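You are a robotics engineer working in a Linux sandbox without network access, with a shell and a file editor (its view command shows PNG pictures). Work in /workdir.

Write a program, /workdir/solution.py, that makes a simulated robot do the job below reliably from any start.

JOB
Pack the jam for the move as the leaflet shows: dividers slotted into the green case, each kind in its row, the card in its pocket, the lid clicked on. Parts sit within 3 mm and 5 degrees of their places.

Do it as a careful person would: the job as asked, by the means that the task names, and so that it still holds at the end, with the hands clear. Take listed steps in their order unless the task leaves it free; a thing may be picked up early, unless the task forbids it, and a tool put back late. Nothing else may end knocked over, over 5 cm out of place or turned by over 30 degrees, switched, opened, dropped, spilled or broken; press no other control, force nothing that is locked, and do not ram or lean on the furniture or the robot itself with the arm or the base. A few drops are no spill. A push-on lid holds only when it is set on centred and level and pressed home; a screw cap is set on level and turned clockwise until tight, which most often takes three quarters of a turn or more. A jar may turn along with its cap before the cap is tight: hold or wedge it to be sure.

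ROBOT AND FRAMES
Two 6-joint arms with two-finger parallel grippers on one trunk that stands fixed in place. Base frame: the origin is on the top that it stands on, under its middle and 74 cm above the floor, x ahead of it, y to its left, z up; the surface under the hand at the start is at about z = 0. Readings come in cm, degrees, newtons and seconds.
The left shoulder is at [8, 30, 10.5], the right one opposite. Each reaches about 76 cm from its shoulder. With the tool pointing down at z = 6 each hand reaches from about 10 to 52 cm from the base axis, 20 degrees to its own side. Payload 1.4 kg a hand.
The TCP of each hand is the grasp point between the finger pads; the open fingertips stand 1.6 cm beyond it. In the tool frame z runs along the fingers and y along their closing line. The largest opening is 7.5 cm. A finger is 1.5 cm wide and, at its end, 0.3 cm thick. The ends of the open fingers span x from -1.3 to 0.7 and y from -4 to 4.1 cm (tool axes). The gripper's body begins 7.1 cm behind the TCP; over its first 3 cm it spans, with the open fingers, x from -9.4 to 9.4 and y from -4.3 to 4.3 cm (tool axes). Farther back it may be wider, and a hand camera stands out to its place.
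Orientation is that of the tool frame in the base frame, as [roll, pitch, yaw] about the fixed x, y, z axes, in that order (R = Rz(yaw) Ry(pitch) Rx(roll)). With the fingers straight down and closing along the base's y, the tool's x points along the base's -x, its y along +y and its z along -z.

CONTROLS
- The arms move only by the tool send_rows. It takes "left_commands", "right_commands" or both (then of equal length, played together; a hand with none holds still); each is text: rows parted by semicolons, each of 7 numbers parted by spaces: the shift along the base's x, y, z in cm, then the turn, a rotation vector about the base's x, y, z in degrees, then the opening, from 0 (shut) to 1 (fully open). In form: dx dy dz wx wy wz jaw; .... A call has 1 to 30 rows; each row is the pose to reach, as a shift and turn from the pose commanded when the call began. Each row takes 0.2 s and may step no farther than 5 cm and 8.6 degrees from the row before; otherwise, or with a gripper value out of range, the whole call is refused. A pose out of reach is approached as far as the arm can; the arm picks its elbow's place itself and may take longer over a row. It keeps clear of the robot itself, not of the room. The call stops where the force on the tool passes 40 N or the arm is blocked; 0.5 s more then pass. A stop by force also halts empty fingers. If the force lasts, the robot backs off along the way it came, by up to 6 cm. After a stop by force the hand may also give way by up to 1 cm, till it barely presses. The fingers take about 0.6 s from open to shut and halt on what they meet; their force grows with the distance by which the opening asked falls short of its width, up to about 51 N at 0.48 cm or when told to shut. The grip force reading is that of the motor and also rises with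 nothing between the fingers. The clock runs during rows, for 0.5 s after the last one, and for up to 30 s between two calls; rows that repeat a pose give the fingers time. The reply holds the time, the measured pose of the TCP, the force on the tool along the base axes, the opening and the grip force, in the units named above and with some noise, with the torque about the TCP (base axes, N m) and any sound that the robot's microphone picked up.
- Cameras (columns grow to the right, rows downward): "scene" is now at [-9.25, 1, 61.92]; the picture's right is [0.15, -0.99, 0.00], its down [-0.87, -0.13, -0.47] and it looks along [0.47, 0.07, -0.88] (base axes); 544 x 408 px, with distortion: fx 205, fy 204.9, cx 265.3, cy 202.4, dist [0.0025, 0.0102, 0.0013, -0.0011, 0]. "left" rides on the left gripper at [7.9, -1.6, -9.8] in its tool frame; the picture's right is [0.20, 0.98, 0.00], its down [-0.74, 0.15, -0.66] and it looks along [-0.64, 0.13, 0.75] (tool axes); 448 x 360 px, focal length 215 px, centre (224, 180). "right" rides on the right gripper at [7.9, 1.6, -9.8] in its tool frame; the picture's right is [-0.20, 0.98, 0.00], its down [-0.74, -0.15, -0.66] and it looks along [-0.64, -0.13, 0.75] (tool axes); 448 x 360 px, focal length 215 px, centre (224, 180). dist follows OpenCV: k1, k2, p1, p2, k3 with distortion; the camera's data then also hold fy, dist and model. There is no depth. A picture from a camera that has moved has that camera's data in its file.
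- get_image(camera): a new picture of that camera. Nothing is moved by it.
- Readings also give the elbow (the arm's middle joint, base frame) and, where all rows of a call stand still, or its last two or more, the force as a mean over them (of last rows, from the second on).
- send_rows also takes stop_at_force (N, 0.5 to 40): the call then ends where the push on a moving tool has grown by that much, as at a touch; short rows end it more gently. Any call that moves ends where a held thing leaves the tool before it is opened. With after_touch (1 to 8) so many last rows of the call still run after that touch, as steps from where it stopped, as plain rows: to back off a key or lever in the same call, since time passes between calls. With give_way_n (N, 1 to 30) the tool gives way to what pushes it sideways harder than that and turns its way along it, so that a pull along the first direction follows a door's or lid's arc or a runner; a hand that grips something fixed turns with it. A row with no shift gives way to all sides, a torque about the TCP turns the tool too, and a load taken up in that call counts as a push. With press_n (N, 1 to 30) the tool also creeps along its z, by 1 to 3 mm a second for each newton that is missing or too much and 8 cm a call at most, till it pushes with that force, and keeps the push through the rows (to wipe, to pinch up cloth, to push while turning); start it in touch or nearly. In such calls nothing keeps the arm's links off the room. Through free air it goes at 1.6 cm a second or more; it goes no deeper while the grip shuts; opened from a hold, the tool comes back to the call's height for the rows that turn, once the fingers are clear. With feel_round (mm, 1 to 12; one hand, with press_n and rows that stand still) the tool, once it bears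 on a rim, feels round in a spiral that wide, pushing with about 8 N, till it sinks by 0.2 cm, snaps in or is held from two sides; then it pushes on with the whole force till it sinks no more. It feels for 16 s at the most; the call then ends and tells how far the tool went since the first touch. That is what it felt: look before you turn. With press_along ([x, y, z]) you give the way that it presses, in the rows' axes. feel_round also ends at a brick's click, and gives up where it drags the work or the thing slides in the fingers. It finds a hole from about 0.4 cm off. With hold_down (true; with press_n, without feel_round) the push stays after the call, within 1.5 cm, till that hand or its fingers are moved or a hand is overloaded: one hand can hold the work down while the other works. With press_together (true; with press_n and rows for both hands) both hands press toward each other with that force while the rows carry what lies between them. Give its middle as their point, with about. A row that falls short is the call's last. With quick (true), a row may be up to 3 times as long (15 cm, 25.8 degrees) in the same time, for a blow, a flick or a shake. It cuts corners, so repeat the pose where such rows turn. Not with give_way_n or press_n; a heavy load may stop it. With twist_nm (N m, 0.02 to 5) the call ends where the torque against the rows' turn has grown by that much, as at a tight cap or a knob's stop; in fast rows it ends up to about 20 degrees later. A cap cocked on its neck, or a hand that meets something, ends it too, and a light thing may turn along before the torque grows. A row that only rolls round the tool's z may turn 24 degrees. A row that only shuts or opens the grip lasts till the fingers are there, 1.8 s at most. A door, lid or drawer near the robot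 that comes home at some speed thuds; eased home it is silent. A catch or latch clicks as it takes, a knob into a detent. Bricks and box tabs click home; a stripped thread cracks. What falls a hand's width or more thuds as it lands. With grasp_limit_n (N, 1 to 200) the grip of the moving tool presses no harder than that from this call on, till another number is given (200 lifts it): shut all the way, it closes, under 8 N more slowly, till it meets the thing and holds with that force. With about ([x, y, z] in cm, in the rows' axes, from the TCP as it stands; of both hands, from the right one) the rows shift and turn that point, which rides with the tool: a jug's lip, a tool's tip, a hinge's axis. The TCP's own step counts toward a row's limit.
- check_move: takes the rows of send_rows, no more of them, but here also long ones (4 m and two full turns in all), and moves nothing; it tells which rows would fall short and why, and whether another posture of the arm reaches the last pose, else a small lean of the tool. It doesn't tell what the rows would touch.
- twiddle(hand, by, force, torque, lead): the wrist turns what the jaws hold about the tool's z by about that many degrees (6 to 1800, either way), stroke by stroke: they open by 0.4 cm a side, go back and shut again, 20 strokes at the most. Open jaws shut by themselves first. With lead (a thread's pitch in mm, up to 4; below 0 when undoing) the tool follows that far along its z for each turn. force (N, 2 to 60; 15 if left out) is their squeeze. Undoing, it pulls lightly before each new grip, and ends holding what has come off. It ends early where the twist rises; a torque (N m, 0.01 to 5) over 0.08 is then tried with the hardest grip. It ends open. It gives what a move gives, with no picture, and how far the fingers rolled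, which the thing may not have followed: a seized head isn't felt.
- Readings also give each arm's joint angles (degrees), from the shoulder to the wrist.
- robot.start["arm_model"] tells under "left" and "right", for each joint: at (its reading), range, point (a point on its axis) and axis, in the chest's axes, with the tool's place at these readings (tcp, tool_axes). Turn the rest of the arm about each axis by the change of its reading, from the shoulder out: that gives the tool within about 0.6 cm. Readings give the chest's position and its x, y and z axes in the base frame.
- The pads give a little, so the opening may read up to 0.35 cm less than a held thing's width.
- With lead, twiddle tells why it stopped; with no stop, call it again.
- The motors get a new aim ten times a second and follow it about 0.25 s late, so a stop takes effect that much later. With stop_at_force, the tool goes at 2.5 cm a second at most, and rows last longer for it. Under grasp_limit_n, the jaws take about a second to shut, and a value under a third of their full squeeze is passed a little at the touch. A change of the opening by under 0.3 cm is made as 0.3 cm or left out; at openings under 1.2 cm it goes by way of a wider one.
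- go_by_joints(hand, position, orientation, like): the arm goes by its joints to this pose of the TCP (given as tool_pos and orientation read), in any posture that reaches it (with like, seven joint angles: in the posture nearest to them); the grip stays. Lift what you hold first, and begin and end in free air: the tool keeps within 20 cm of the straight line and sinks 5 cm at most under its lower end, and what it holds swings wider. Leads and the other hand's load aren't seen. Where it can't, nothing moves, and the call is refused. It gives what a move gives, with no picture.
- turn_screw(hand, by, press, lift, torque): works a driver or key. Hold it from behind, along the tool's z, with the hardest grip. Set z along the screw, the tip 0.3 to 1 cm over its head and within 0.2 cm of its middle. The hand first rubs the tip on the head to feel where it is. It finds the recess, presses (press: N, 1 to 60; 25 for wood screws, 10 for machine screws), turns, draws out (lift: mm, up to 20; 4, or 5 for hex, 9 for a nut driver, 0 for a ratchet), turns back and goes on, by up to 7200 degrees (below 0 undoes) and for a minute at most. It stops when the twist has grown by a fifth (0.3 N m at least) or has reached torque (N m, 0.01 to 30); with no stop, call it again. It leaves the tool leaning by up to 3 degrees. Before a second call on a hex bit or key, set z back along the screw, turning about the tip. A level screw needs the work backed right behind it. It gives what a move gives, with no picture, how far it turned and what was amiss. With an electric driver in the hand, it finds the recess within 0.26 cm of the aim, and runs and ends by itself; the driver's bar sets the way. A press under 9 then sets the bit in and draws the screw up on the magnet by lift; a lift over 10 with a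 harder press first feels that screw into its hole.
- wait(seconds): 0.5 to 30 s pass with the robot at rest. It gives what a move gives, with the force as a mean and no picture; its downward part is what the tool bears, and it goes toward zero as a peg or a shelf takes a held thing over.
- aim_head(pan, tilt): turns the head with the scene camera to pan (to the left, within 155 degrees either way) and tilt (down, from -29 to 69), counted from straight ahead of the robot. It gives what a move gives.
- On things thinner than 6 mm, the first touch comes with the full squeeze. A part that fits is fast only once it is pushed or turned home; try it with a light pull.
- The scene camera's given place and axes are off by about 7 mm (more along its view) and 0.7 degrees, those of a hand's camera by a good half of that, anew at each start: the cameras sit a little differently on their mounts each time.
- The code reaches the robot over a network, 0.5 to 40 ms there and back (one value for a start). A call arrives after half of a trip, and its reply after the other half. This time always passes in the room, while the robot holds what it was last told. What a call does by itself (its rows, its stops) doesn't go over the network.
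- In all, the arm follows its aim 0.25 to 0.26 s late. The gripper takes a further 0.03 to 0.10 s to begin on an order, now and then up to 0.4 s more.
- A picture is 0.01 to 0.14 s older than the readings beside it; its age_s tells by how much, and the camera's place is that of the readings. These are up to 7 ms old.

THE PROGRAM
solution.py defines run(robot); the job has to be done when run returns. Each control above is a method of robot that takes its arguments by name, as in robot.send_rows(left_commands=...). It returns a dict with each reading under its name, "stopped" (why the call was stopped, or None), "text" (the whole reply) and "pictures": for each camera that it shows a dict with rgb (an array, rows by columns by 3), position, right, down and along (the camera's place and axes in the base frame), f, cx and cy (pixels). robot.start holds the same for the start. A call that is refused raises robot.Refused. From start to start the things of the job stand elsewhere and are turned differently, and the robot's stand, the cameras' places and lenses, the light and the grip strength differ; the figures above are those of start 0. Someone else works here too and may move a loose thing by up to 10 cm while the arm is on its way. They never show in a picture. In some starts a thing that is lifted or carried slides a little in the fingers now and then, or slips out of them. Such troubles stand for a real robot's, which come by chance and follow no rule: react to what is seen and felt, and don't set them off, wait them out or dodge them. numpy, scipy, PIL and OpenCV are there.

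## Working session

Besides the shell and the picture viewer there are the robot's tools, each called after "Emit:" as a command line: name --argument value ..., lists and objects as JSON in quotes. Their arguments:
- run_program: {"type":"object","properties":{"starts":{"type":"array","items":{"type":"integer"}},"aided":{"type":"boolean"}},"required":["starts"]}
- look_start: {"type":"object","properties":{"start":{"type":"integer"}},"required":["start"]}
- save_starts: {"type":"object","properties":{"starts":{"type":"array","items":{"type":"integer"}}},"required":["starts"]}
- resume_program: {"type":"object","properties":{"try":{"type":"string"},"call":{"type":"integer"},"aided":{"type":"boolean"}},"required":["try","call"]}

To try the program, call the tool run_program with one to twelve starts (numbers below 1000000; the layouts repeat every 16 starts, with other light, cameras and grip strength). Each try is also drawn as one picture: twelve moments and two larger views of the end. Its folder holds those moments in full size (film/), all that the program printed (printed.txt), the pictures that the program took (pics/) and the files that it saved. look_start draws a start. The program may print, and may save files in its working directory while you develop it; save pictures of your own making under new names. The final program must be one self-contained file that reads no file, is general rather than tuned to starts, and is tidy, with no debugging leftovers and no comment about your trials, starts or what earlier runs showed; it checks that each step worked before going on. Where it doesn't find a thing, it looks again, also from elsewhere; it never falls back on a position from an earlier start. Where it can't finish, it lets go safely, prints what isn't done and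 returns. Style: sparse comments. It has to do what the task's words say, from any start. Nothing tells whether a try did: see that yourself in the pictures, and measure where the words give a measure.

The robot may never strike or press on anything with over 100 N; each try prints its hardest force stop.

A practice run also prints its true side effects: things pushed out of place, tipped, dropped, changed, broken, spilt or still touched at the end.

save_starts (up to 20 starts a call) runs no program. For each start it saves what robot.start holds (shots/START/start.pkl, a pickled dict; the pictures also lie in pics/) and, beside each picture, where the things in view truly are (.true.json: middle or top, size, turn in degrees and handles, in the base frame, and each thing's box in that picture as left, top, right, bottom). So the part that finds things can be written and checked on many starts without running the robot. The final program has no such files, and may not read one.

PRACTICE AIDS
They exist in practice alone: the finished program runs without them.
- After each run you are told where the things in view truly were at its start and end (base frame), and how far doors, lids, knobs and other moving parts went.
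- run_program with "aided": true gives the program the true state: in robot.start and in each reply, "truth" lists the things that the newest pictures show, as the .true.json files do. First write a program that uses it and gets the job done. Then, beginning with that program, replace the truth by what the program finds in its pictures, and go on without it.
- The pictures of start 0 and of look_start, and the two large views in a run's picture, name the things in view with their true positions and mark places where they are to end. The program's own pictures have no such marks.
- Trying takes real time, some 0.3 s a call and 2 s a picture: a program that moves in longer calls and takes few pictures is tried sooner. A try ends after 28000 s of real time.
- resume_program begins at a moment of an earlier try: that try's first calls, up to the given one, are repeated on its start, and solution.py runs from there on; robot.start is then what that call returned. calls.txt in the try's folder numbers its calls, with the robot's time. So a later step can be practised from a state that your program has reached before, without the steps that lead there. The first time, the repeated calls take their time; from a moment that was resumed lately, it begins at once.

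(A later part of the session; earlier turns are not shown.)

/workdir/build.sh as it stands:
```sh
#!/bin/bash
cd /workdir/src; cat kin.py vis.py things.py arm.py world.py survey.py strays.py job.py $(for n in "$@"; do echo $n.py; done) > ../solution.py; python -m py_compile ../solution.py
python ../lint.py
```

```bash
cd /workdir && sed -n 100,260p src/job.py; cat src/ex6.py; cat src/dbg.py | head -80
```

```text
            try:
                arm.travel(self.view(arm, self.case.xy, *wish))
            except Trouble:
                continue
            pic = arm.look()
            fit, accept = self.measure(pic, self.case, (12, 6, 3, 2, 2))
            if fit.share < 0.5 or not seen:
                self.belief.loosen(self.case.slot, np.multiply((1, 1, 3), seen > 0))
                start = self.search(pic, self.case, self.case.T, 6, 0.5, range(-12, 13, 3))[1]
                fit, accept = self.measure(pic, self.case, (20, 12, 6, 3, 2, 2), start)
            if fit.share > 0.5 and fit.count > 35:
                accept()
                self.turn_to_pocket(self.pocket_evidence(pic))
                seen += 1
        arm.park()
        return seen > 2

    def calibrate_arms(self):
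        """A calibration counts only if the scene camera finds the case unmoved after it; returns its last pictures."""
        belief, waiting, spot = self.belief, list(self.arms), self.case.xy
        for _ in range(6):
            prior = belief.save()
            done = self.case.known and self.calibrate(waiting[0])
            learnt, pictures = belief.save(), self.scene_pictures()
            self.seek(pictures, self.case)
            last, spot = spot, self.case.xy
            if done and self.case.known and norm(spot - last) < 1:
                belief.restore(learnt)
                waiting.pop(0)
            else:
                belief.restore(prior)
                self.find_case(pictures)
            if not waiting:
                return pictures
        raise Trouble('the case is not found')

    # Planning

    def rate(self, arm, tool, upright, clear, width, ignore, way=(0.0,)):
        """Cost of tool poses that are reached from distances `way` back, rise `upright`, then to `clear`."""
        q = arm.solve(tool[..., None, :, :] @ shift(z=-np.array(way)))
        cost = np.maximum(arm.strain(q).max(-1), arm.strain(arm.solve(shift(z=upright) @ tool)))
        ok = np.isfinite(cost)
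        if ok.any():
            lean = arm.solve_leaning(shift(z=clear) @ tool[ok], PAD, 3)[1]
            with self.supposing({a: a.parking() for a in self.arms if a is not arm}):
                room = arm.clearance(q[ok], width, ignore).min(-1)
            cost[ok] += np.where(room > 0, 0.3 / (np.abs(room) + 0.1), np.inf)
            cost[ok] += (lean / 15) ** 2 + arm.cramp(q[ok]).max(-1)
        return cost + arm.misgiving(tool)

    @contextlib.contextmanager
    def supposing(self, postures):
        before = {arm: arm.q for arm in postures}
        for arm in postures:
            arm.q = postures[arm]
        yield
        for arm in before:
            arm.q = before[arm]

    def rate_usual(self, arm, thing, tool, carrier, upright, clear, width):
        cost = self.rate(arm, tool, upright, clear, width, [thing] + [self.case] * (carrier is self.case))
        return np.where((tilt(tool) > 142) | (carrier is None), cost, np.inf)

    def opening(self, thing):
        return release(usual(thing).width) if thing.carrier is self.case else usual(thing).opening

    def rate_pick(self, arm, thing, T=None):
        """By turn and grip, for the thing where it is, or at poses T on the table."""
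        T, carrier = (thing.T, thing.carrier) if T is None else (T, None)
        upright = {self.rack: 1.8, self.case: RIM}.get(carrier, 0.6)
        return self.rate_usual(arm, thing, usual(thing).at(T), carrier, upright, 6, self.opening(thing))

    def rate_put(self, arm, thing, site, held=False):
        """By grip, at the best turn; for the grip that the thing is held by, by turn."""
        tool = usual(thing).at(site.T, inv(thing.local) if held else None)
        return self.rate_usual(arm, thing, tool, site.carrier, site.entry + 0.6 - site.seat,
                               site.clear + 1 - site.seat, release(usual(thing).width)).min(-1 if held else -2)

    def plan(self, things, sites):
        """The cheapest (cost, arm, thing, site, turn, grip) that takes a thing straight to a site."""
        plans = []
        for arm in self.arms:
            puts = [self.rate_put(arm, things[0], site) for site in sites]
            for thing in things:
                picks = self.rate_pick(arm, thing) + usual(thing).cost
                for site, put in zip(sites, puts):
                    cost = picks + put
                    plans.append((cost.min(), arm, thing, site) + least(cost))
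        return min(plans, key=lambda plan: plan[0])

    def stopovers(self, thing, sites):
        """Free poses on the table, what it costs each arm's grips to be there, and the cost from there on."""
        x, y = np.meshgrid(np.arange(12, 42, 3), np.arange(-36, 37, 3))
        poses = np.concatenate([flat(x.ravel(), y.ravel(), yaw)
                                for yaw in ([0] if thing in self.jars else range(0, 180, 30))])
        feet = apply(poses, np.vstack([thing.skin, thing.middle])) * [1, 1, 0] + UP * 2.1
        poses = poses[(self.room(feet, [thing]).min(-1) > 2) & self.on_table(feet, 3).all(-1)]
        if not len(poses):
            raise Trouble('there is no room to set down the %s' % thing.name)
        there = {arm: self.rate_pick(arm, thing, poses).min(1) + usual(thing).cost for arm in self.arms}
        onward = [(there[arm] + self.rate_put(arm, thing, site)).min(1) for arm in self.arms for site in sites]
        return poses, there, np.min(onward, 0) if sites else np.zeros(len(poses))

    def relay(self, things, sites):
        """The cheapest plan that takes a thing to a stopover."""
        plans = []
        for thing in things:
            poses, there, onward = self.stopovers(thing, sites)
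            for arm in self.arms:
                cost = self.rate_pick(arm, thing) + there[arm][:, None] + onward[:, None, None]
                spot, turn, grip = least(cost)
                plans.append((cost.min(), arm, thing, Site(None, poses[spot]), turn, grip))
        return min(plans, key=lambda plan: plan[0])

    def stopover_for_load(self, arm, sites):
        poses, _, onward = self.stopovers(arm.held, sites)
        cost = self.rate_put(arm, arm.held, Site(None, poses), True).min(1) + onward
        return Site(None, poses[cost.argmin()]) if np.isfinite(cost.min()) else None

    def plan_rescue(self, thing, T):
        """The cheapest (cost, arm, grips, turn, grip) for a thing that lies askew at pose T."""
        plans, T = [], shift(z=max(-apply(T, thing.skin)[:, 2].min(), 0)) @ T
        upright = RIM if distance(apply(T, thing.middle), self.case.T, self.case.bulk[0]) < 0 else 1.8
        for arm, grips in itertools.product(self.arms, GRIPS[thing.name]):
            way = grips.sink + np.array([0, 0.7, 1.4, 2.5, 4, 7])
            cost = self.rate(arm, grips.at(T), upright, 7, grips.opening, [thing, self.case], way) + grips.cost
            plans.append((cost.min(), arm, grips) + least(cost))
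        return min(plans, key=lambda plan: plan[0])

    def plan_shove(self, thing):
        """The cheapest (arm, tool pose, move) by which shut fingertips bring a thing to where fingers fit.

        They push a jar from behind, and draw a plate along under them.
        """
        ignore, middle, plans = [thing, self.case], apply(thing.T, thing.middle), [(np.inf,)]
        turns = spin(2, np.arange(0, 360, 6))[:, None] @ spin(1, -np.arange(-12, 67, 6)) @ DOWN
        bearing, jar = np.degrees(np.arctan2(thing.T[1, 2], thing.T[0, 2])), thing in self.jars
        for way in spin(2, bearing + np.arange(0, 360, 90 if jar else 45))[:, :, 0] if thing is not self.lid else []:
            behind, onward = (((middle - apply(thing.T, thing.hull)) @ way).max() + 1) * jar, np.inf
            tools = (pose(turns, middle - way * behind) @ pose(p=-TIP)).reshape(-1, 4, 4)
            for length in (13, 9, 6, 3):
                path = pose(p=np.outer(np.linspace(0, length, 9), way))
                room = self.room(apply(path @ thing.T, thing.skin) * [1, 1, 0] + UP * (middle[2] + 1.5), ignore).min(-1)
                if room.min() < min(room[0], 0) - 0.4 or not self.on_table(middle + way * length, 10):
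                    continue
                onward = min(onward + 10, self.plan_rescue(thing, path[-1] @ thing.T)[0] + 0.1 * length)
                for arm in self.arms:
                    cost = self.rate(arm, path[::4, None] @ tools, 1.8, 7, 0, ignore, (0.9, 3)).max(0) + onward
                    cost += self.rate(arm, tools, 1.8, 7, 0, [self.case]) if jar else 0
                    plans.append((cost.min(), arm, tools[cost.argmin()], path[-1]))
        plan = min(plans, key=lambda plan: plan[0])
        if np.isinf(plan[0]):
            raise Trouble('no hand can get at the %s' % thing.name)
        return plan[1:]

    def plan_handover(self, giver, taker, sites):
        """The giver's joint angles, and the taker's (grips, turn, grip), that bring the load on best."""
        thing, way = giver.held, shift(z=-np.array([0, 3.5, 7]))
        spots = list(itertools.product((25, 32), (-7, 0, 7), (19, 25)))
        turns = Rotation.from_quat(np.random.default_rng(0).normal(size=(2500, 4))).as_matrix()
def body(w):
    hook(World, 'survey', report)
    steps = list(w.steps())
    try:
        if RESUME:
            for things, sites in steps:
                for site in sites: site.thing = next((t for t in things if t.carrier is w.case and norm(t.T[:2, 3] - site.T[:2, 3]) < 1 and abs(wrap(heading(t.T) - heading(site.T))) < 45), None)
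            Packer.prepare = lambda w: None
        w.pack(steps)
    except (Trouble, w.robot.Refused) as e: print('GIVE UP', e)
    finally:
        w.finish(); w.scene_pictures(); final(w)
RESUME = None
def run(robot): debug_run(robot, body, RESUME)


import sys, pickle, time, traceback, functools
np.set_printoptions(precision=2, suppress=True, linewidth=190)
LOG, TRUTH, T0 = [], {}, time.time()
TN = {'case': 'jam case', 'rack': 'slotted block', 'lid': 'clear lid', 'card': 'fragile card'}
def truth_pose(t):
    T = flat(*t['centre'][:2], t['yaw'], t['foot_top_z'][0])
    return T @ shift(0, .6) if t['name'] == 'jam case' else T
def tr_of(th, tr=None):
    n = TN.get(th.name, th.name.replace(' jar', ' jam jar'))
    c = [t for t in (TRUTH.get('now') if tr is None else tr) or [] if t['name'] == n]
    mid = apply(th.T, UP * th.bulk[-1][2] / 2)
    return min(c, key=lambda t: norm(mid - t['centre'])) if c else None
def rel(w, th):
    """true - believed middle of a thing, relative to the case, in the case's axes; yaw error; true tilt"""
    t, c = tr_of(th), tr_of(w.case) or TRUTH.get('case')
    if not t or not c: return ''
    TRUTH['case'] = c
    C = truth_pose(c); mid = apply(th.T, UP * th.bulk[-1][2] / 2)
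    e = apply(inv(C), t['centre']) - apply(inv(w.case.T), mid)
    y = wrap(t['yaw'] - c['yaw'] - heading(th.T) + heading(w.case.T), 180) if 'jar' not in th.name else 0
    return ' | true %s err %s yaw %.1f tilt %.1f/%.1f' % (apply(inv(C), t['centre']), e, y, t['tilt'], tilt(th.T))
def off(th):
    t = tr_of(th, [t for l in LOG[-3:] for t in l['truth'] or []])
    return '| true %s tilt %.0f/%.0f' % (np.array(t['centre']) - apply(th.T, th.middle), t['tilt'], tilt(th.T)) if t else '| unseen'
class Spy:
    def __init__(s, r): s.r, s.start, s.n, s.clock = r, r.start, 0, 0
    def __getattr__(s, k):
        if k == 'Refused': return s.r.Refused
        def call(**a):
            s.n += 1; rep = getattr(s.r, k)(**a); s.clock = rep.get('clock', s.clock)
            if k == 'get_image': TRUTH['now'] = rep.get('truth')
            for l in rep.get('text', '').split('\n'):
                if 'sound' in l or 'heard' in l or 'click' in l: print('HEARD', s.n, l, rep['right_force'], rep['left_force'])
            for key in rep:
                if 'out of reach' in key: print('SHORT', s.n, key[:150], str(rep[key])[:200])
            if rep.get('stopped'): print('STOP', s.n, rep['stopped'][:70])
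            return rep
        return call
def state(w):
    return dict(things=[(t.known, t.T, t.carrier.name if t.carrier else None, t.local) for t in w.things], leaflet=w.leaflet, sides=w.sides,
                arms=[(a.q, a.width, a.mount, a.slack) for a in w.arms], x=w.belief.x.copy())
def hook(cls, name, after=None, before=None):
    f = getattr(cls, name)
    def g(*a, **k):
        if before: before(*a, **k)
        r = f(*a, **k)
        if after: after(r, *a, **k)
        return r
    setattr(cls, name, g)
def keep(w, pic, tag):
    pic.n = w.robot.n
    LOG.append(dict(tag=tag, n=w.robot.n, pic={k: (cv2.imencode('.png', v.astype(np.uint8))[1] if k in ('rgb', 'hidden') else v.copy()) for k, v in vars(pic).items() if k not in ('arm', 'n')}, truth=TRUTH.get('now'), state=state(w)))
    if len(LOG) % 50 == 0: flush()
def flush():
    i = (len(LOG) - 1) // 50; pickle.dump(LOG[50 * i:], open('log%02d.pkl' % i, 'wb'))
    if len(LOG) % 50 == 0:
        for l in LOG: l['pic'] = None
OUT, BRIEF = sys.stdout, []
class Tee:
    f, line = open('debug.txt', 'w'), ''
    def write(s, x):
        s.f.write(x); s.line += x
        if s.line.endswith('\n'):
            if not s.line.startswith((' ', 'PLAN')): BRIEF.append(s.line)
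            s.line = ''; s.f.flush()
    def flush(s): pass
def save(w):
    def pack(o): return {k: ('@', (w.things + w.arms + [Table]).index(v)) if isinstance(v, (Thing, Arm)) or v is Table else v for k, v in vars(o).items() if k not in ('world', 'belief', 'chain', 'shapes', 'robot', 'arms', 'things', 'plates', 'jars', 'troubles')}
    pickle.dump(dict(objs=[pack(o) for o in w.things + w.arms + [w, w.belief]], model=w.robot.start['arm_model']), open('ckpt_%d.pkl' % w.robot.n, 'wb'))
def restore(robot, run, n):
    d = pickle.load(open('/workdir/runs/%s/ckpt_%d.pkl' % (run, n), 'rb')); s = Spy(robot); s.start = dict(robot.start, arm_model=d['model']); s.n = n
    if 'left_tool_pos' not in s.start: s.start.update(robot.wait(seconds=0.5)); s.n += 1
    w = Packer(s); all_ = w.things + w.arms
    for o, v in zip(all_ + [w, w.belief], d['objs']):
        for k, x in v.items(): setattr(o, k, (all_ + [Table])[x[1]] if isinstance(x, tuple) and len(x) == 2 and isinstance(x[0], str) else x)
    return w
def debug_run(robot, body, resume=None):
    sys.stdout = Tee()
```

```bash
cd /workdir && ./build.sh dbg ex6; cat ends/047.txt | cut -c1-200 | head -3; python score.py ends/047.txt
```

```text
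ATTR? w sum 288
92: jam [30.8,-1.0,2.6], turned -1; white [30.8,2.6,2.6], turned 179; blue [33.7,-0.5,2.6], turned -91; white [30.7,-3.3,2.6], turned 179; blue [27.8,-0.4,2.6], turned -91; fragile [30.7,-10.7,3.8], t
93: jam [23.0,1.8,2.6], turned -179; white [23.1,-1.8,2.6], turned -179; blue [20.1,1.1,2.6], turned -89; white [22.9,4.1,2.6], turned -179; blue [26.0,1.2,2.6], turned -89; fragile [22.9,11.4,3.8], t
94: jam [33.4,7.0,2.6], turned -90; white [36.9,7.0,2.6], turned -90; blue [34.0,4.0,2.6], turned -180; white [31.0,7.0,2.6], turned -90; blue [33.9,9.9,2.6], turned 180; fragile [23.8,7.0,3.8], turne
92 sites 15 worst fig 0.14 turn 0.1 | 6 6 6 6 8 2 2 11 2 8 10 10 11 14 2
93 sites 15 worst peach 0.15 turn 0.1 | 3 2 8 3 7 13 8 10 15 13 13 14 13 14 4
94 sites 15 worst fig 0.16 turn 0.0 | 3 6 3 9 9 10 2 8 10 2 8 10 16 3 2
95 sites 15 worst fig 0.18 turn 0.7 | 5 9 2 4 4 6 9 14 8 2 3 14 18 5 3
96 sites 15 worst fig 0.13 turn 0.0 | 3 6 3 6 1 8 2 8 13 2 10 8 13 2 2
97 sites 15 worst peach 0.15 turn 0.3 | 5 3 6 3 7 7 7 1 14 15 13 6 6 11 2
98 sites 15 worst fig 0.21 turn 0.8 | 5 11 2 10 8 12 5 12 6 10 17 12 9 21 4
99 sites 15 worst cherry 0.17 turn 1.2 | 3 6 3 2 5 14 17 12 11 8 8 9 5 11 5
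100 sites 15 worst fig 0.12 turn 0.7 | 3 7 6 3 1 9 8 11 9 8 7 5 6 12 4
101 sites 15 worst fig 0.27 turn 0.7 | 1 1 2 13 9 11 11 13 14 1 12 27 14 4 1
102 sites 15 worst peach 0.20 turn 0.5 | 4 7 8 11 2 9 14 10 20 7 10 9 18 6 3
103 sites 15 worst fig 0.22 turn 0.7 | 1 5 3 9 2 19 5 16 21 10 15 22 5 20 5
```

Emit:
run_program --starts '[85,101,117,133,118,112]' --aided true

```text
start 85: the program ran to its end; ended at 1008 s after 725 calls; force stops 0; side effects: none; picture: runs/048_start85/film.png
truly, at the start (base frame, cm): jam case middle [24.5, -16.1, 2.6], turned -72.0 degrees; white divider middle [31.9, -34.1, 3.0], turned 170.0 degrees; blue divider middle [30.9, -40.0, 3.0], turned 170.0 degrees; white divider middle [31.4, -37.0, 3.0], turned 170.0 degrees; blue divider middle [30.4, -42.9, 3.0], turned 170.0 degrees; cherry jam jar middle [38.6, 30.6, 3.4], turned 168.0 degrees; cherry jam jar middle [35.4, 9.0, 3.4], turned 51.0 degrees; cherry jam jar middle [48.1, 17.7, 3.4], turned -122.0 degrees; peach jam jar middle [9.0, 11.8, 3.4], turned 18.0 degrees; peach jam jar middle [32.9, 1.1, 3.4], turned -75.0 degrees; peach jam jar middle [34.3, 21.9, 3.4], turned 45.0 degrees; fig jam jar middle [44.4, -1.5, 3.4], turned 108.0 degrees; fig jam jar middle [44.7, -24.3, 3.4], turned 134.0 degrees; fig jam jar middle [44.8, -11.4, 3.4], turned 54.0 degrees; clear lid middle [34.8, -63.2, 2.8], turned 178.0 degrees; slotted block middle [30.9, -40.0, 1.1], turned -100.0 degrees
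truly, at the end (base frame, cm): jam case middle [24.5, -16.1, 2.6], turned -72.0 degrees; white divider middle [27.8, -15.0, 2.6], turned -72.0 degrees; blue divider middle [25.9, -18.7, 2.6], turned -162.0 degrees; white divider middle [22.2, -16.8, 2.6], turned -72.0 degrees; blue divider middle [24.1, -13.1, 2.6], turned -162.0 degrees; fragile card middle [15.3, -19.0, 3.8], turned -73.0 degrees; cherry jam jar middle [28.9, -8.6, 3.8], turned 113.0 degrees; cherry jam jar middle [32.3, -19.8, 3.8], turned 11.0 degrees; cherry jam jar middle [30.7, -14.3, 3.8], turned -162.0 degrees; peach jam jar middle [26.8, -21.5, 3.8], turned -51.0 degrees; peach jam jar middle [25.1, -15.9, 3.8], turned -85.0 degrees; peach jam jar middle [23.3, -10.4, 3.8], turned -10.0 degrees; fig jam jar middle [21.1, -23.4, 3.8], turned 67.0 degrees; fig jam jar middle [17.6, -12.1, 3.8], turned 169.0 degrees; fig jam jar middle [19.3, -17.8, 3.8], turned 89.0 degrees; clear lid middle [25.0, -15.9, 7.2], turned -72.0 degrees
FINAL  w8 b8 w7 b6 f10 cj13 cj23 cj21 pj10 pj3 pj11 fj19 fj4 fj17 c7
 0 drops 1 troubles
END t=1008/1041

start 101: the program ran to its end; ended at 779 s after 591 calls; force stops 0; side effects: none; picture: runs/048_start101/film.png
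truly, at the start (base frame, cm): jam case middle [24.5, -16.1, 2.6], turned -72.0 degrees; white divider middle [31.9, -34.1, 3.0], turned 170.0 degrees; blue divider middle [30.9, -40.0, 3.0], turned 170.0 degrees; white divider middle [31.4, -37.0, 3.0], turned 170.0 degrees; blue divider middle [30.4, -42.9, 3.0], turned 170.0 degrees; cherry jam jar middle [38.6, 30.6, 3.4], turned 168.0 degrees; cherry jam jar middle [35.4, 9.0, 3.4], turned 51.0 degrees; cherry jam jar middle [48.1, 17.7, 3.4], turned -122.0 degrees; peach jam jar middle [9.0, 11.8, 3.4], turned 18.0 degrees; peach jam jar middle [32.9, 1.1, 3.4], turned -75.0 degrees; peach jam jar middle [34.3, 21.9, 3.4], turned 45.0 degrees; fig jam jar middle [44.4, -1.5, 3.4], turned 108.0 degrees; fig jam jar middle [44.7, -24.3, 3.4], turned 134.0 degrees; fig jam jar middle [44.8, -11.4, 3.4], turned 54.0 degrees; clear lid middle [34.8, -63.2, 2.8], turned 178.0 degrees; slotted block middle [30.9, -40.0, 1.1], turned -100.0 degrees
truly, at the end (base frame, cm): jam case middle [24.5, -16.1, 2.6], turned -72.0 degrees; white divider middle [27.9, -15.0, 2.6], turned -72.0 degrees; blue divider middle [25.9, -18.6, 2.6], turned -162.0 degrees; white divider middle [22.2, -16.8, 2.6], turned -73.0 degrees; blue divider middle [24.1, -13.1, 2.6], turned -162.0 degrees; fragile card middle [15.2, -19.0, 3.8], turned -73.0 degrees; cherry jam jar middle [28.9, -8.4, 3.8], turned 128.0 degrees; cherry jam jar middle [32.5, -19.8, 3.8], turned 11.0 degrees; cherry jam jar middle [30.7, -13.9, 3.8], turned -163.0 degrees; peach jam jar middle [26.7, -21.5, 3.8], turned -37.0 degrees; peach jam jar middle [25.0, -15.9, 3.8], turned -100.0 degrees; peach jam jar middle [23.4, -10.2, 3.8], turned -10.0 degrees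; fig jam jar middle [21.1, -23.1, 3.8], turned 53.0 degrees; fig jam jar middle [19.3, -17.6, 3.8], turned 168.0 degrees; fig jam jar middle [17.7, -12.0, 3.8], turned 89.0 degrees; clear lid middle [25.0, -15.9, 7.2], turned -73.0 degrees
FINAL  w2 b15 w7 b6 f12 cj9 cj10 cj19 pj20 pj7 pj18 fj31 fj21 fj14 c7
 0 drops 0 troubles
END t=779/824

start 117: the program ran to its end; ended at 1200 s after 792 calls; force stops 0; side effects: none; picture: runs/048_start117/film.png
truly, at the start (base frame, cm): jam case middle [24.5, -16.1, 2.6], turned -72.0 degrees; white divider middle [31.9, -34.1, 3.0], turned 170.0 degrees; blue divider middle [30.9, -40.0, 3.0], turned 170.0 degrees; white divider middle [31.4, -37.0, 3.0], turned 170.0 degrees; blue divider middle [30.4, -42.9, 3.0], turned 170.0 degrees; cherry jam jar middle [38.6, 30.6, 3.4], turned 168.0 degrees; cherry jam jar middle [35.4, 9.0, 3.4], turned 51.0 degrees; cherry jam jar middle [48.1, 17.7, 3.4], turned -122.0 degrees; peach jam jar middle [9.0, 11.8, 3.4], turned 18.0 degrees; peach jam jar middle [32.9, 1.1, 3.4], turned -75.0 degrees; peach jam jar middle [34.3, 21.9, 3.4], turned 45.0 degrees; fig jam jar middle [44.4, -1.5, 3.4], turned 108.0 degrees; fig jam jar middle [44.7, -24.3, 3.4], turned 134.0 degrees; fig jam jar middle [44.8, -11.4, 3.4], turned 54.0 degrees; clear lid middle [34.8, -63.2, 2.8], turned 178.0 degrees; slotted block middle [30.9, -40.0, 1.1], turned -100.0 degrees
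truly, at the end (base frame, cm): jam case middle [24.5, -16.1, 2.6], turned -72.0 degrees; white divider middle [27.8, -15.0, 2.6], turned -72.0 degrees; blue divider middle [26.0, -18.7, 2.6], turned -163.0 degrees; white divider middle [22.2, -16.8, 2.6], turned -73.0 degrees; blue divider middle [24.1, -13.1, 2.6], turned -163.0 degrees; fragile card middle [15.2, -19.1, 3.8], turned -73.0 degrees; cherry jam jar middle [28.9, -8.4, 3.8], turned 128.0 degrees; cherry jam jar middle [32.5, -19.7, 3.8], turned 112.0 degrees; cherry jam jar middle [30.6, -14.1, 3.8], turned -162.0 degrees; peach jam jar middle [26.6, -21.5, 3.8], turned -52.0 degrees; peach jam jar middle [25.1, -15.9, 3.8], turned -99.0 degrees; peach jam jar middle [23.2, -10.1, 3.8], turned -10.0 degrees; fig jam jar middle [21.0, -23.2, 3.8], turned 67.0 degrees; fig jam jar middle [19.4, -17.8, 3.8], turned 168.0 degrees; fig jam jar middle [17.6, -12.1, 3.8], turned 89.0 degrees; clear lid middle [25.0, -15.9, 7.2], turned -72.0 degrees
FINAL  w8 b3 w7 b6 f7 cj9 cj1 cj8 pj29 pj3 pj21 fj32 fj9 fj4 c7
 2 drops 3 troubles
END t=1200/1198

start 133: the program ran to its end; ended at 813 s after 604 calls; force stops 0; side effects: none; picture: runs/048_start133/film.png
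truly, at the start (base frame, cm): jam case middle [24.5, -16.1, 2.6], turned -72.0 degrees; white divider middle [31.9, -34.1, 3.0], turned 170.0 degrees; blue divider middle [30.9, -40.0, 3.0], turned 170.0 degrees; white divider middle [31.4, -37.0, 3.0], turned 170.0 degrees; blue divider middle [30.4, -42.9, 3.0], turned 170.0 degrees; cherry jam jar middle [38.6, 30.6, 3.4], turned 168.0 degrees; cherry jam jar middle [35.4, 9.0, 3.4], turned 51.0 degrees; cherry jam jar middle [48.1, 17.7, 3.4], turned -122.0 degrees; peach jam jar middle [9.0, 11.8, 3.4], turned 18.0 degrees; peach jam jar middle [32.9, 1.1, 3.4], turned -75.0 degrees; peach jam jar middle [34.3, 21.9, 3.4], turned 45.0 degrees; fig jam jar middle [44.4, -1.5, 3.4], turned 108.0 degrees; fig jam jar middle [44.7, -24.3, 3.4], turned 134.0 degrees; fig jam jar middle [44.8, -11.4, 3.4], turned 54.0 degrees; clear lid middle [34.8, -63.2, 2.8], turned 178.0 degrees; slotted block middle [30.9, -40.0, 1.1], turned -100.0 degrees
truly, at the end (base frame, cm): jam case middle [24.5, -16.1, 2.6], turned -72.0 degrees; white divider middle [27.9, -15.0, 2.6], turned -72.0 degrees; blue divider middle [26.0, -18.7, 2.6], turned -163.0 degrees; white divider middle [22.3, -16.8, 2.6], turned -72.0 degrees; blue divider middle [24.3, -13.1, 2.6], turned -163.0 degrees; fragile card middle [15.2, -19.1, 3.8], turned -73.0 degrees; cherry jam jar middle [29.0, -8.4, 3.8], turned 129.0 degrees; cherry jam jar middle [32.3, -19.7, 3.8], turned 11.0 degrees; cherry jam jar middle [30.7, -14.1, 3.8], turned -162.0 degrees; peach jam jar middle [26.8, -21.5, 3.8], turned -51.0 degrees; peach jam jar middle [25.0, -15.9, 3.8], turned -100.0 degrees; peach jam jar middle [23.2, -10.1, 3.8], turned -10.0 degrees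; fig jam jar middle [21.2, -23.3, 3.8], turned 53.0 degrees; fig jam jar middle [19.4, -17.7, 3.8], turned 138.0 degrees; fig jam jar middle [17.6, -12.0, 3.8], turned 89.0 degrees; clear lid middle [25.1, -15.9, 7.2], turned -72.0 degrees
FINAL  w2 b3 w4 b14 f7 cj16 cj21 cj2 pj10 pj7 pj21 fj10 fj7 fj13 c3
 0 drops 0 troubles
END t=813/871

start 118: the program ran to its end; ended at 806 s after 618 calls; force stops 0; side effects: none; picture: runs/048_start118/film.png
truly, at the start (base frame, cm): jam case middle [21.6, 2.7, 2.6], turned -1.0 degrees; white divider middle [31.2, -12.9, 3.0], turned 158.0 degrees; blue divider middle [28.9, -18.4, 3.0], turned 158.0 degrees; white divider middle [30.0, -15.6, 3.0], turned 158.0 degrees; blue divider middle [27.7, -21.2, 3.0], turned 158.0 degrees; fragile card middle [26.6, -24.0, 4.2], turned 158.0 degrees; cherry jam jar middle [53.7, 48.6, 3.4], turned 113.0 degrees; cherry jam jar middle [30.9, 23.9, 3.4], turned 53.0 degrees; cherry jam jar middle [37.6, -2.5, 3.4], turned 7.0 degrees; peach jam jar middle [16.1, 47.3, 3.4], turned 14.0 degrees; peach jam jar middle [35.8, 11.4, 3.4], turned -11.0 degrees; peach jam jar middle [24.5, 47.5, 3.4], turned -55.0 degrees; fig jam jar middle [45.8, 14.1, 3.4], turned -169.0 degrees; fig jam jar middle [16.1, 23.0, 3.4], turned -130.0 degrees; fig jam jar middle [42.3, 34.7, 3.4], turned 3.0 degrees; clear lid middle [39.6, -44.9, 2.8], turned 150.0 degrees
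truly, at the end (base frame, cm): jam case middle [21.6, 2.7, 2.6], turned -1.0 degrees; white divider middle [21.6, 6.3, 2.6], turned 179.0 degrees; blue divider middle [24.5, 3.3, 2.6], turned -91.0 degrees; white divider middle [21.6, 0.4, 2.6], turned 179.0 degrees; blue divider middle [18.6, 3.4, 2.6], turned -91.0 degrees; fragile card middle [21.5, -7.0, 3.8], turned 179.0 degrees; cherry jam jar middle [15.8, 9.4, 3.8], turned 39.0 degrees; cherry jam jar middle [21.8, 9.3, 3.8], turned 9.0 degrees; cherry jam jar middle [27.5, 9.2, 3.8], turned 8.0 degrees; peach jam jar middle [15.7, 3.5, 3.8], turned -104.0 degrees; peach jam jar middle [27.4, 3.4, 3.8], turned -25.0 degrees; peach jam jar middle [21.5, 3.4, 3.8], turned -143.0 degrees; fig jam jar middle [27.4, -2.6, 3.8], turned 162.0 degrees; fig jam jar middle [15.6, -2.5, 3.8], turned 96.0 degrees; fig jam jar middle [21.6, -2.5, 3.8], turned -70.0 degrees; clear lid middle [21.6, 3.3, 7.2], turned 179.0 degrees
FINAL  w8 b8 w6 b8 f7 cj10 cj13 cj15 pj10 pj23 pj15 fj10 fj1 fj14 c1
 0 drops 0 troubles
END t=806/856

start 112: the program ran to its end; ended at 808 s after 595 calls; force stops 0; side effects: none; picture: runs/048_start112/film.png
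truly, at the start (base frame, cm): jam case middle [27.1, 15.1, 2.6], turned -90.0 degrees; white divider middle [36.7, -4.5, 3.0], turned 155.0 degrees; blue divider middle [34.2, -9.9, 3.0], turned 155.0 degrees; white divider middle [35.4, -7.2, 3.0], turned 155.0 degrees; blue divider middle [32.9, -12.7, 3.0], turned 155.0 degrees; fragile card middle [31.6, -15.4, 4.2], turned 155.0 degrees; cherry jam jar middle [24.1, 32.4, 3.4], turned -98.0 degrees; cherry jam jar middle [43.3, 37.4, 3.4], turned 53.0 degrees; peach jam jar middle [34.2, 34.0, 3.4], turned -115.0 degrees; peach jam jar middle [14.2, 47.1, 3.4], turned -55.0 degrees; peach jam jar middle [34.7, 46.8, 3.4], turned -75.0 degrees; fig jam jar middle [0.3, 18.0, 3.4], turned -115.0 degrees; fig jam jar middle [25.7, 54.9, 3.4], turned 25.0 degrees; fig jam jar middle [10.9, 9.5, 3.4], turned -38.0 degrees; clear lid middle [27.7, -33.6, 2.8], turned -169.0 degrees; slotted block middle [34.2, -9.9, 1.1], turned -115.0 degrees
truly, at the end (base frame, cm): jam case middle [27.1, 15.1, 2.6], turned -90.0 degrees; white divider middle [30.6, 15.1, 2.6], turned 90.0 degrees; blue divider middle [27.7, 12.1, 2.6], turned -180.0 degrees; white divider middle [24.7, 15.1, 2.6], turned 90.0 degrees; blue divider middle [27.6, 18.0, 2.6], turned -180.0 degrees; fragile card middle [17.4, 15.1, 3.8], turned -90.0 degrees; cherry jam jar middle [33.6, 21.1, 3.8], turned -159.0 degrees; cherry jam jar middle [33.5, 15.1, 3.8], turned 94.0 degrees; cherry jam jar middle [33.5, 9.3, 3.8], turned -7.0 degrees; peach jam jar middle [27.7, 15.1, 3.8], turned -160.0 degrees; peach jam jar middle [27.7, 21.0, 3.8], turned -175.0 degrees; peach jam jar middle [27.6, 9.1, 3.8], turned -150.0 degrees; fig jam jar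 middle [21.6, 21.0, 3.8], turned -7.0 degrees; fig jam jar middle [21.8, 15.1, 3.8], turned -65.0 degrees; fig jam jar middle [21.7, 9.2, 3.8], turned -9.0 degrees; clear lid middle [27.7, 15.1, 7.2], turned -90.0 degrees
FINAL  w5 b5 w5 b11 f0 cj10 cj10 cj14 pj0 pj0 pj14 fj20 fj0 fj10 c0
 0 drops 1 troubles
END t=808/863
```

```bash
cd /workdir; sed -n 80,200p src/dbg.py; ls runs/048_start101
```

```text
    sys.stdout = Tee()
    hook(Arm, 'look', lambda r, a: keep(a.world, r, a.name))
    hook(World, 'mask_arms', lambda r, w, p: p.arm or keep(w, p, 'scene'))
    hook(World, 'measure', lambda r, w, p, t, *a, **k: print('  %d see %s %s %s %.2f/%d' % (p.n, t.name, r[0].x[:6], r[0].x[6:], r[0].share, r[0].count)))
    hook(World, 'refit', lambda r, w, p, t, *a, **k: k or len(a) > 3 and a[3].any() or print('  %d refit %s %s %.2f/%d z %.2f%s' % (p.n, t.name, r[0].x, r[0].share, r[0].count, t.T[2, 3], rel(w, t))))
    hook(Arm, 'settle', lambda r, a, *x, **k: print('  settle %.2f lift %.2f' % (r, a.lift - a.give(a.q)[1:4] @ (a.q - a.command + a.give(a.q) * 0)[1:4] / (a.give(a.q)[1:4] ** 2).sum()), a.bias[:3]))
    hook(Packer, 'plan', lambda r, w, *a: print('PLAN %.1f %s %s %s t=%.0f/%.0f' % (r[0], r[1].name, r[2].name, r[4:], w.robot.clock, time.time() - T0)))
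    hook(World, 'seek', lambda r, w, p, t: print(' SEEK %s %.2f' % (t.name, 0), t.known, w.belief.x[t.slot]))
    def res(a): return gap(a.chain.fk(a.command), a.chain.fk(a.q))
    hook(Arm, 'realign', lambda r, a: TRUTH['n'] != a.world.robot.n and print('REALIGN', TRUTH['n'], a.name, TRUTH['res'], res(a)), lambda a: (TRUTH.update(n=a.world.robot.n, res=res(a)), print('  arrive %s %.2f' % (a.name, norm(res(a) / [1, 1, 1, 3, 3, 3])))))
    hook(Packer, 'relay', lambda r, w, *a: print('RELAY %.1f' % r[0], r[1].name, r[2].name, r[3].T[:3, 3], r[4:]))
    hook(Packer, 'check_load', lambda r, w, a, *x: norm(gap(TRUTH['l'], a.held.local) * [1, 1, 1, .1, .1, .1]) > .3 and print('SLID', w.robot.n, a.held.name, gap(TRUTH['l'], a.held.local)), lambda w, a, *x: TRUTH.update(l=a.held.local))
    hook(Stray, 'search', lambda r, s, *a: print(' STRAY', s.world.robot.n, s.thing.name, '%.2f' % r[2], apply(r[0], s.thing.middle), r[0][2, :3], 'spot', s.spot, 't=%.0f' % (time.time() - T0)))
    hook(Packer, 'locate', lambda r, w, t, s: print('LOCATED', w.robot.n, t.name, t.known and (apply(t.T, t.middle).round(1), t.T[2, :3].round(1), t.carrier and t.carrier.name), off(t)))
    hook(Packer, 'plan_rescue', lambda r, w, t, T: np.allclose(T, t.T) and print('RESCUE %.1f' % r[0], r[1].name, GRIPS[t.name].index(r[2]), r[2].pads[r[4], :3, 3], 'tilt %.0f' % tilt(r[2].at(t.T)[r[3], r[4]])))
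    hook(Packer, 'plan_shove', lambda r, w, t: print('DRAG', w.robot.n, r[0].name, r[2][:2, 3], 'tilt %.0f' % tilt(r[1])))
    hook(Packer, 'plan_handover', lambda r, w, a, b, s: print('HANDOVER', w.robot.n, GRIPS[a.held.name].index(r[1]), r[0].round(), 't=%.0f' % (time.time() - T0)))
    hook(Packer, 'pinpoint', lambda r, w, p, t, s, *o: print('  %d pin %s %.2f' % (p.n, t.name, s), gap(np.eye(4), inv(t.local) @ r), off(t)))
    hook(Packer, 'grasp', lambda r, w, a, *x: print(' GRASP', w.robot.n, a.width))
    hook(Packer, 'recover', None, lambda w, t, *a: print('TROUBLE', w.robot.n, t))
    hook(Packer, 'put', None, lambda w, a, s: print(' PUT', w.robot.n, 'width', a.width))
    hook(Packer, 'bring', None, lambda w, *a: (save(w), print(' CKPT', w.robot.n)))
    hook(Packer, 'look_around', None, lambda w, *a: (save(w), print(' CKPT', w.robot.n)))
    hook(Packer, 'misfit', lambda r, w, a, t, s, p=None: print(' REVIEW %d' % p.n if p else ' DONE' if apply(a.T, PAD)[2] > 9 else ' MISFIT' + ' held' * bool(a.held), t.name, r[0], '%.2f' % r[1], rel(w, t)))
    hook(Arm, 'drop', lambda r, a: print('DROP', a.world.robot.n, a.name, r.name, r.T[:3, 3], 'pad', apply(a.T, PAD)), lambda a: print('drop from', a.held.T[:3, 3]))
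    w = restore(robot, *resume) if resume else Packer(Spy(robot))
    try: body(w)
    except Exception: print('Trace', ' '.join(l.strip() for l in traceback.format_exc().split('\n') if '~' not in l and '^' not in l)[-350:])
    finally:
        flush(); sys.stdout = OUT; open('brief.txt', 'w').write(''.join(BRIEF)); print(''.join(l for l in BRIEF if l.startswith(('GIVE', 'FINAL', 'Trace')))[-600:], sum(l.startswith('DROP') for l in BRIEF), 'drops', sum(l.startswith('TROUBLE') for l in BRIEF), 'troubles')
        print('END t=%.0f/%.0f' % (w.robot.clock, time.time() - T0))
def final(w):
    tr = TRUTH.get('now') or []; c = [t for t in tr if t['name'] == 'jam case']
    if not c: return
    out = ''
    for t in tr:
        if t['name'] in ('jam case', 'slotted block', 'jam leaflet'): continue
        p = apply(inv(truth_pose(c[0])), t['centre'])
        if 'jar' in t['name']: want = np.round(p / CELL) * CELL * [1, 0, 0] + [0, {'c': CELL, 'p': 0, 'f': -CELL}[t['name'][0]], 3.8]
        else: want = {'w': [0, np.sign(p[1]) * 2.95, 2.6], 'b': [np.sign(p[0]) * 2.95, 0, 2.6], 'f': [0, -10.3, 3.8], 'c': [0, 0, 7.2]}[t['name'][0]]
        e = norm(p - want); out += ' %s%.0f' % (t['name'][0] + ('j' if 'jar' in t['name'] else ''), e * 100) + ('/%d' % t['tilt'] if t['tilt'] > 1 else '')
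    print('FINAL', out)
def report(r, w, pictures):
    tr = [t for l in LOG if l['tag'] == 'scene' for t in l['truth'] or []]
    out = ''
    for th in [w.case, w.lid, w.plates[0]] + w.jars:
        t = tr_of(th, tr)
        if t: out += ' %.1f/%s' % (norm(truth_pose(t)[:2, 3] - th.xy), '%.0f' % wrap(t['yaw'] - heading(th.T), 360 if th is w.case else 180) if 'jar' not in th.name else (th.carrier is Table) * 'F') if th.known else ' --'
    print(' SURVEY', w.pocket.round(), w.sides, out)
brief.txt
calls.txt
ckpt_122.pkl
ckpt_151.pkl
ckpt_177.pkl
ckpt_207.pkl
ckpt_249.pkl
ckpt_291.pkl
ckpt_331.pkl
ckpt_362.pkl
ckpt_397.pkl
ckpt_432.pkl
ckpt_471.pkl
ckpt_501.pkl
ckpt_548.pkl
ckpt_65.pkl
ckpt_95.pkl
debug.txt
film
film.png
log00.pkl
log01.pkl
log02.pkl
log03.pkl
pics
printed.txt
solution.py
```

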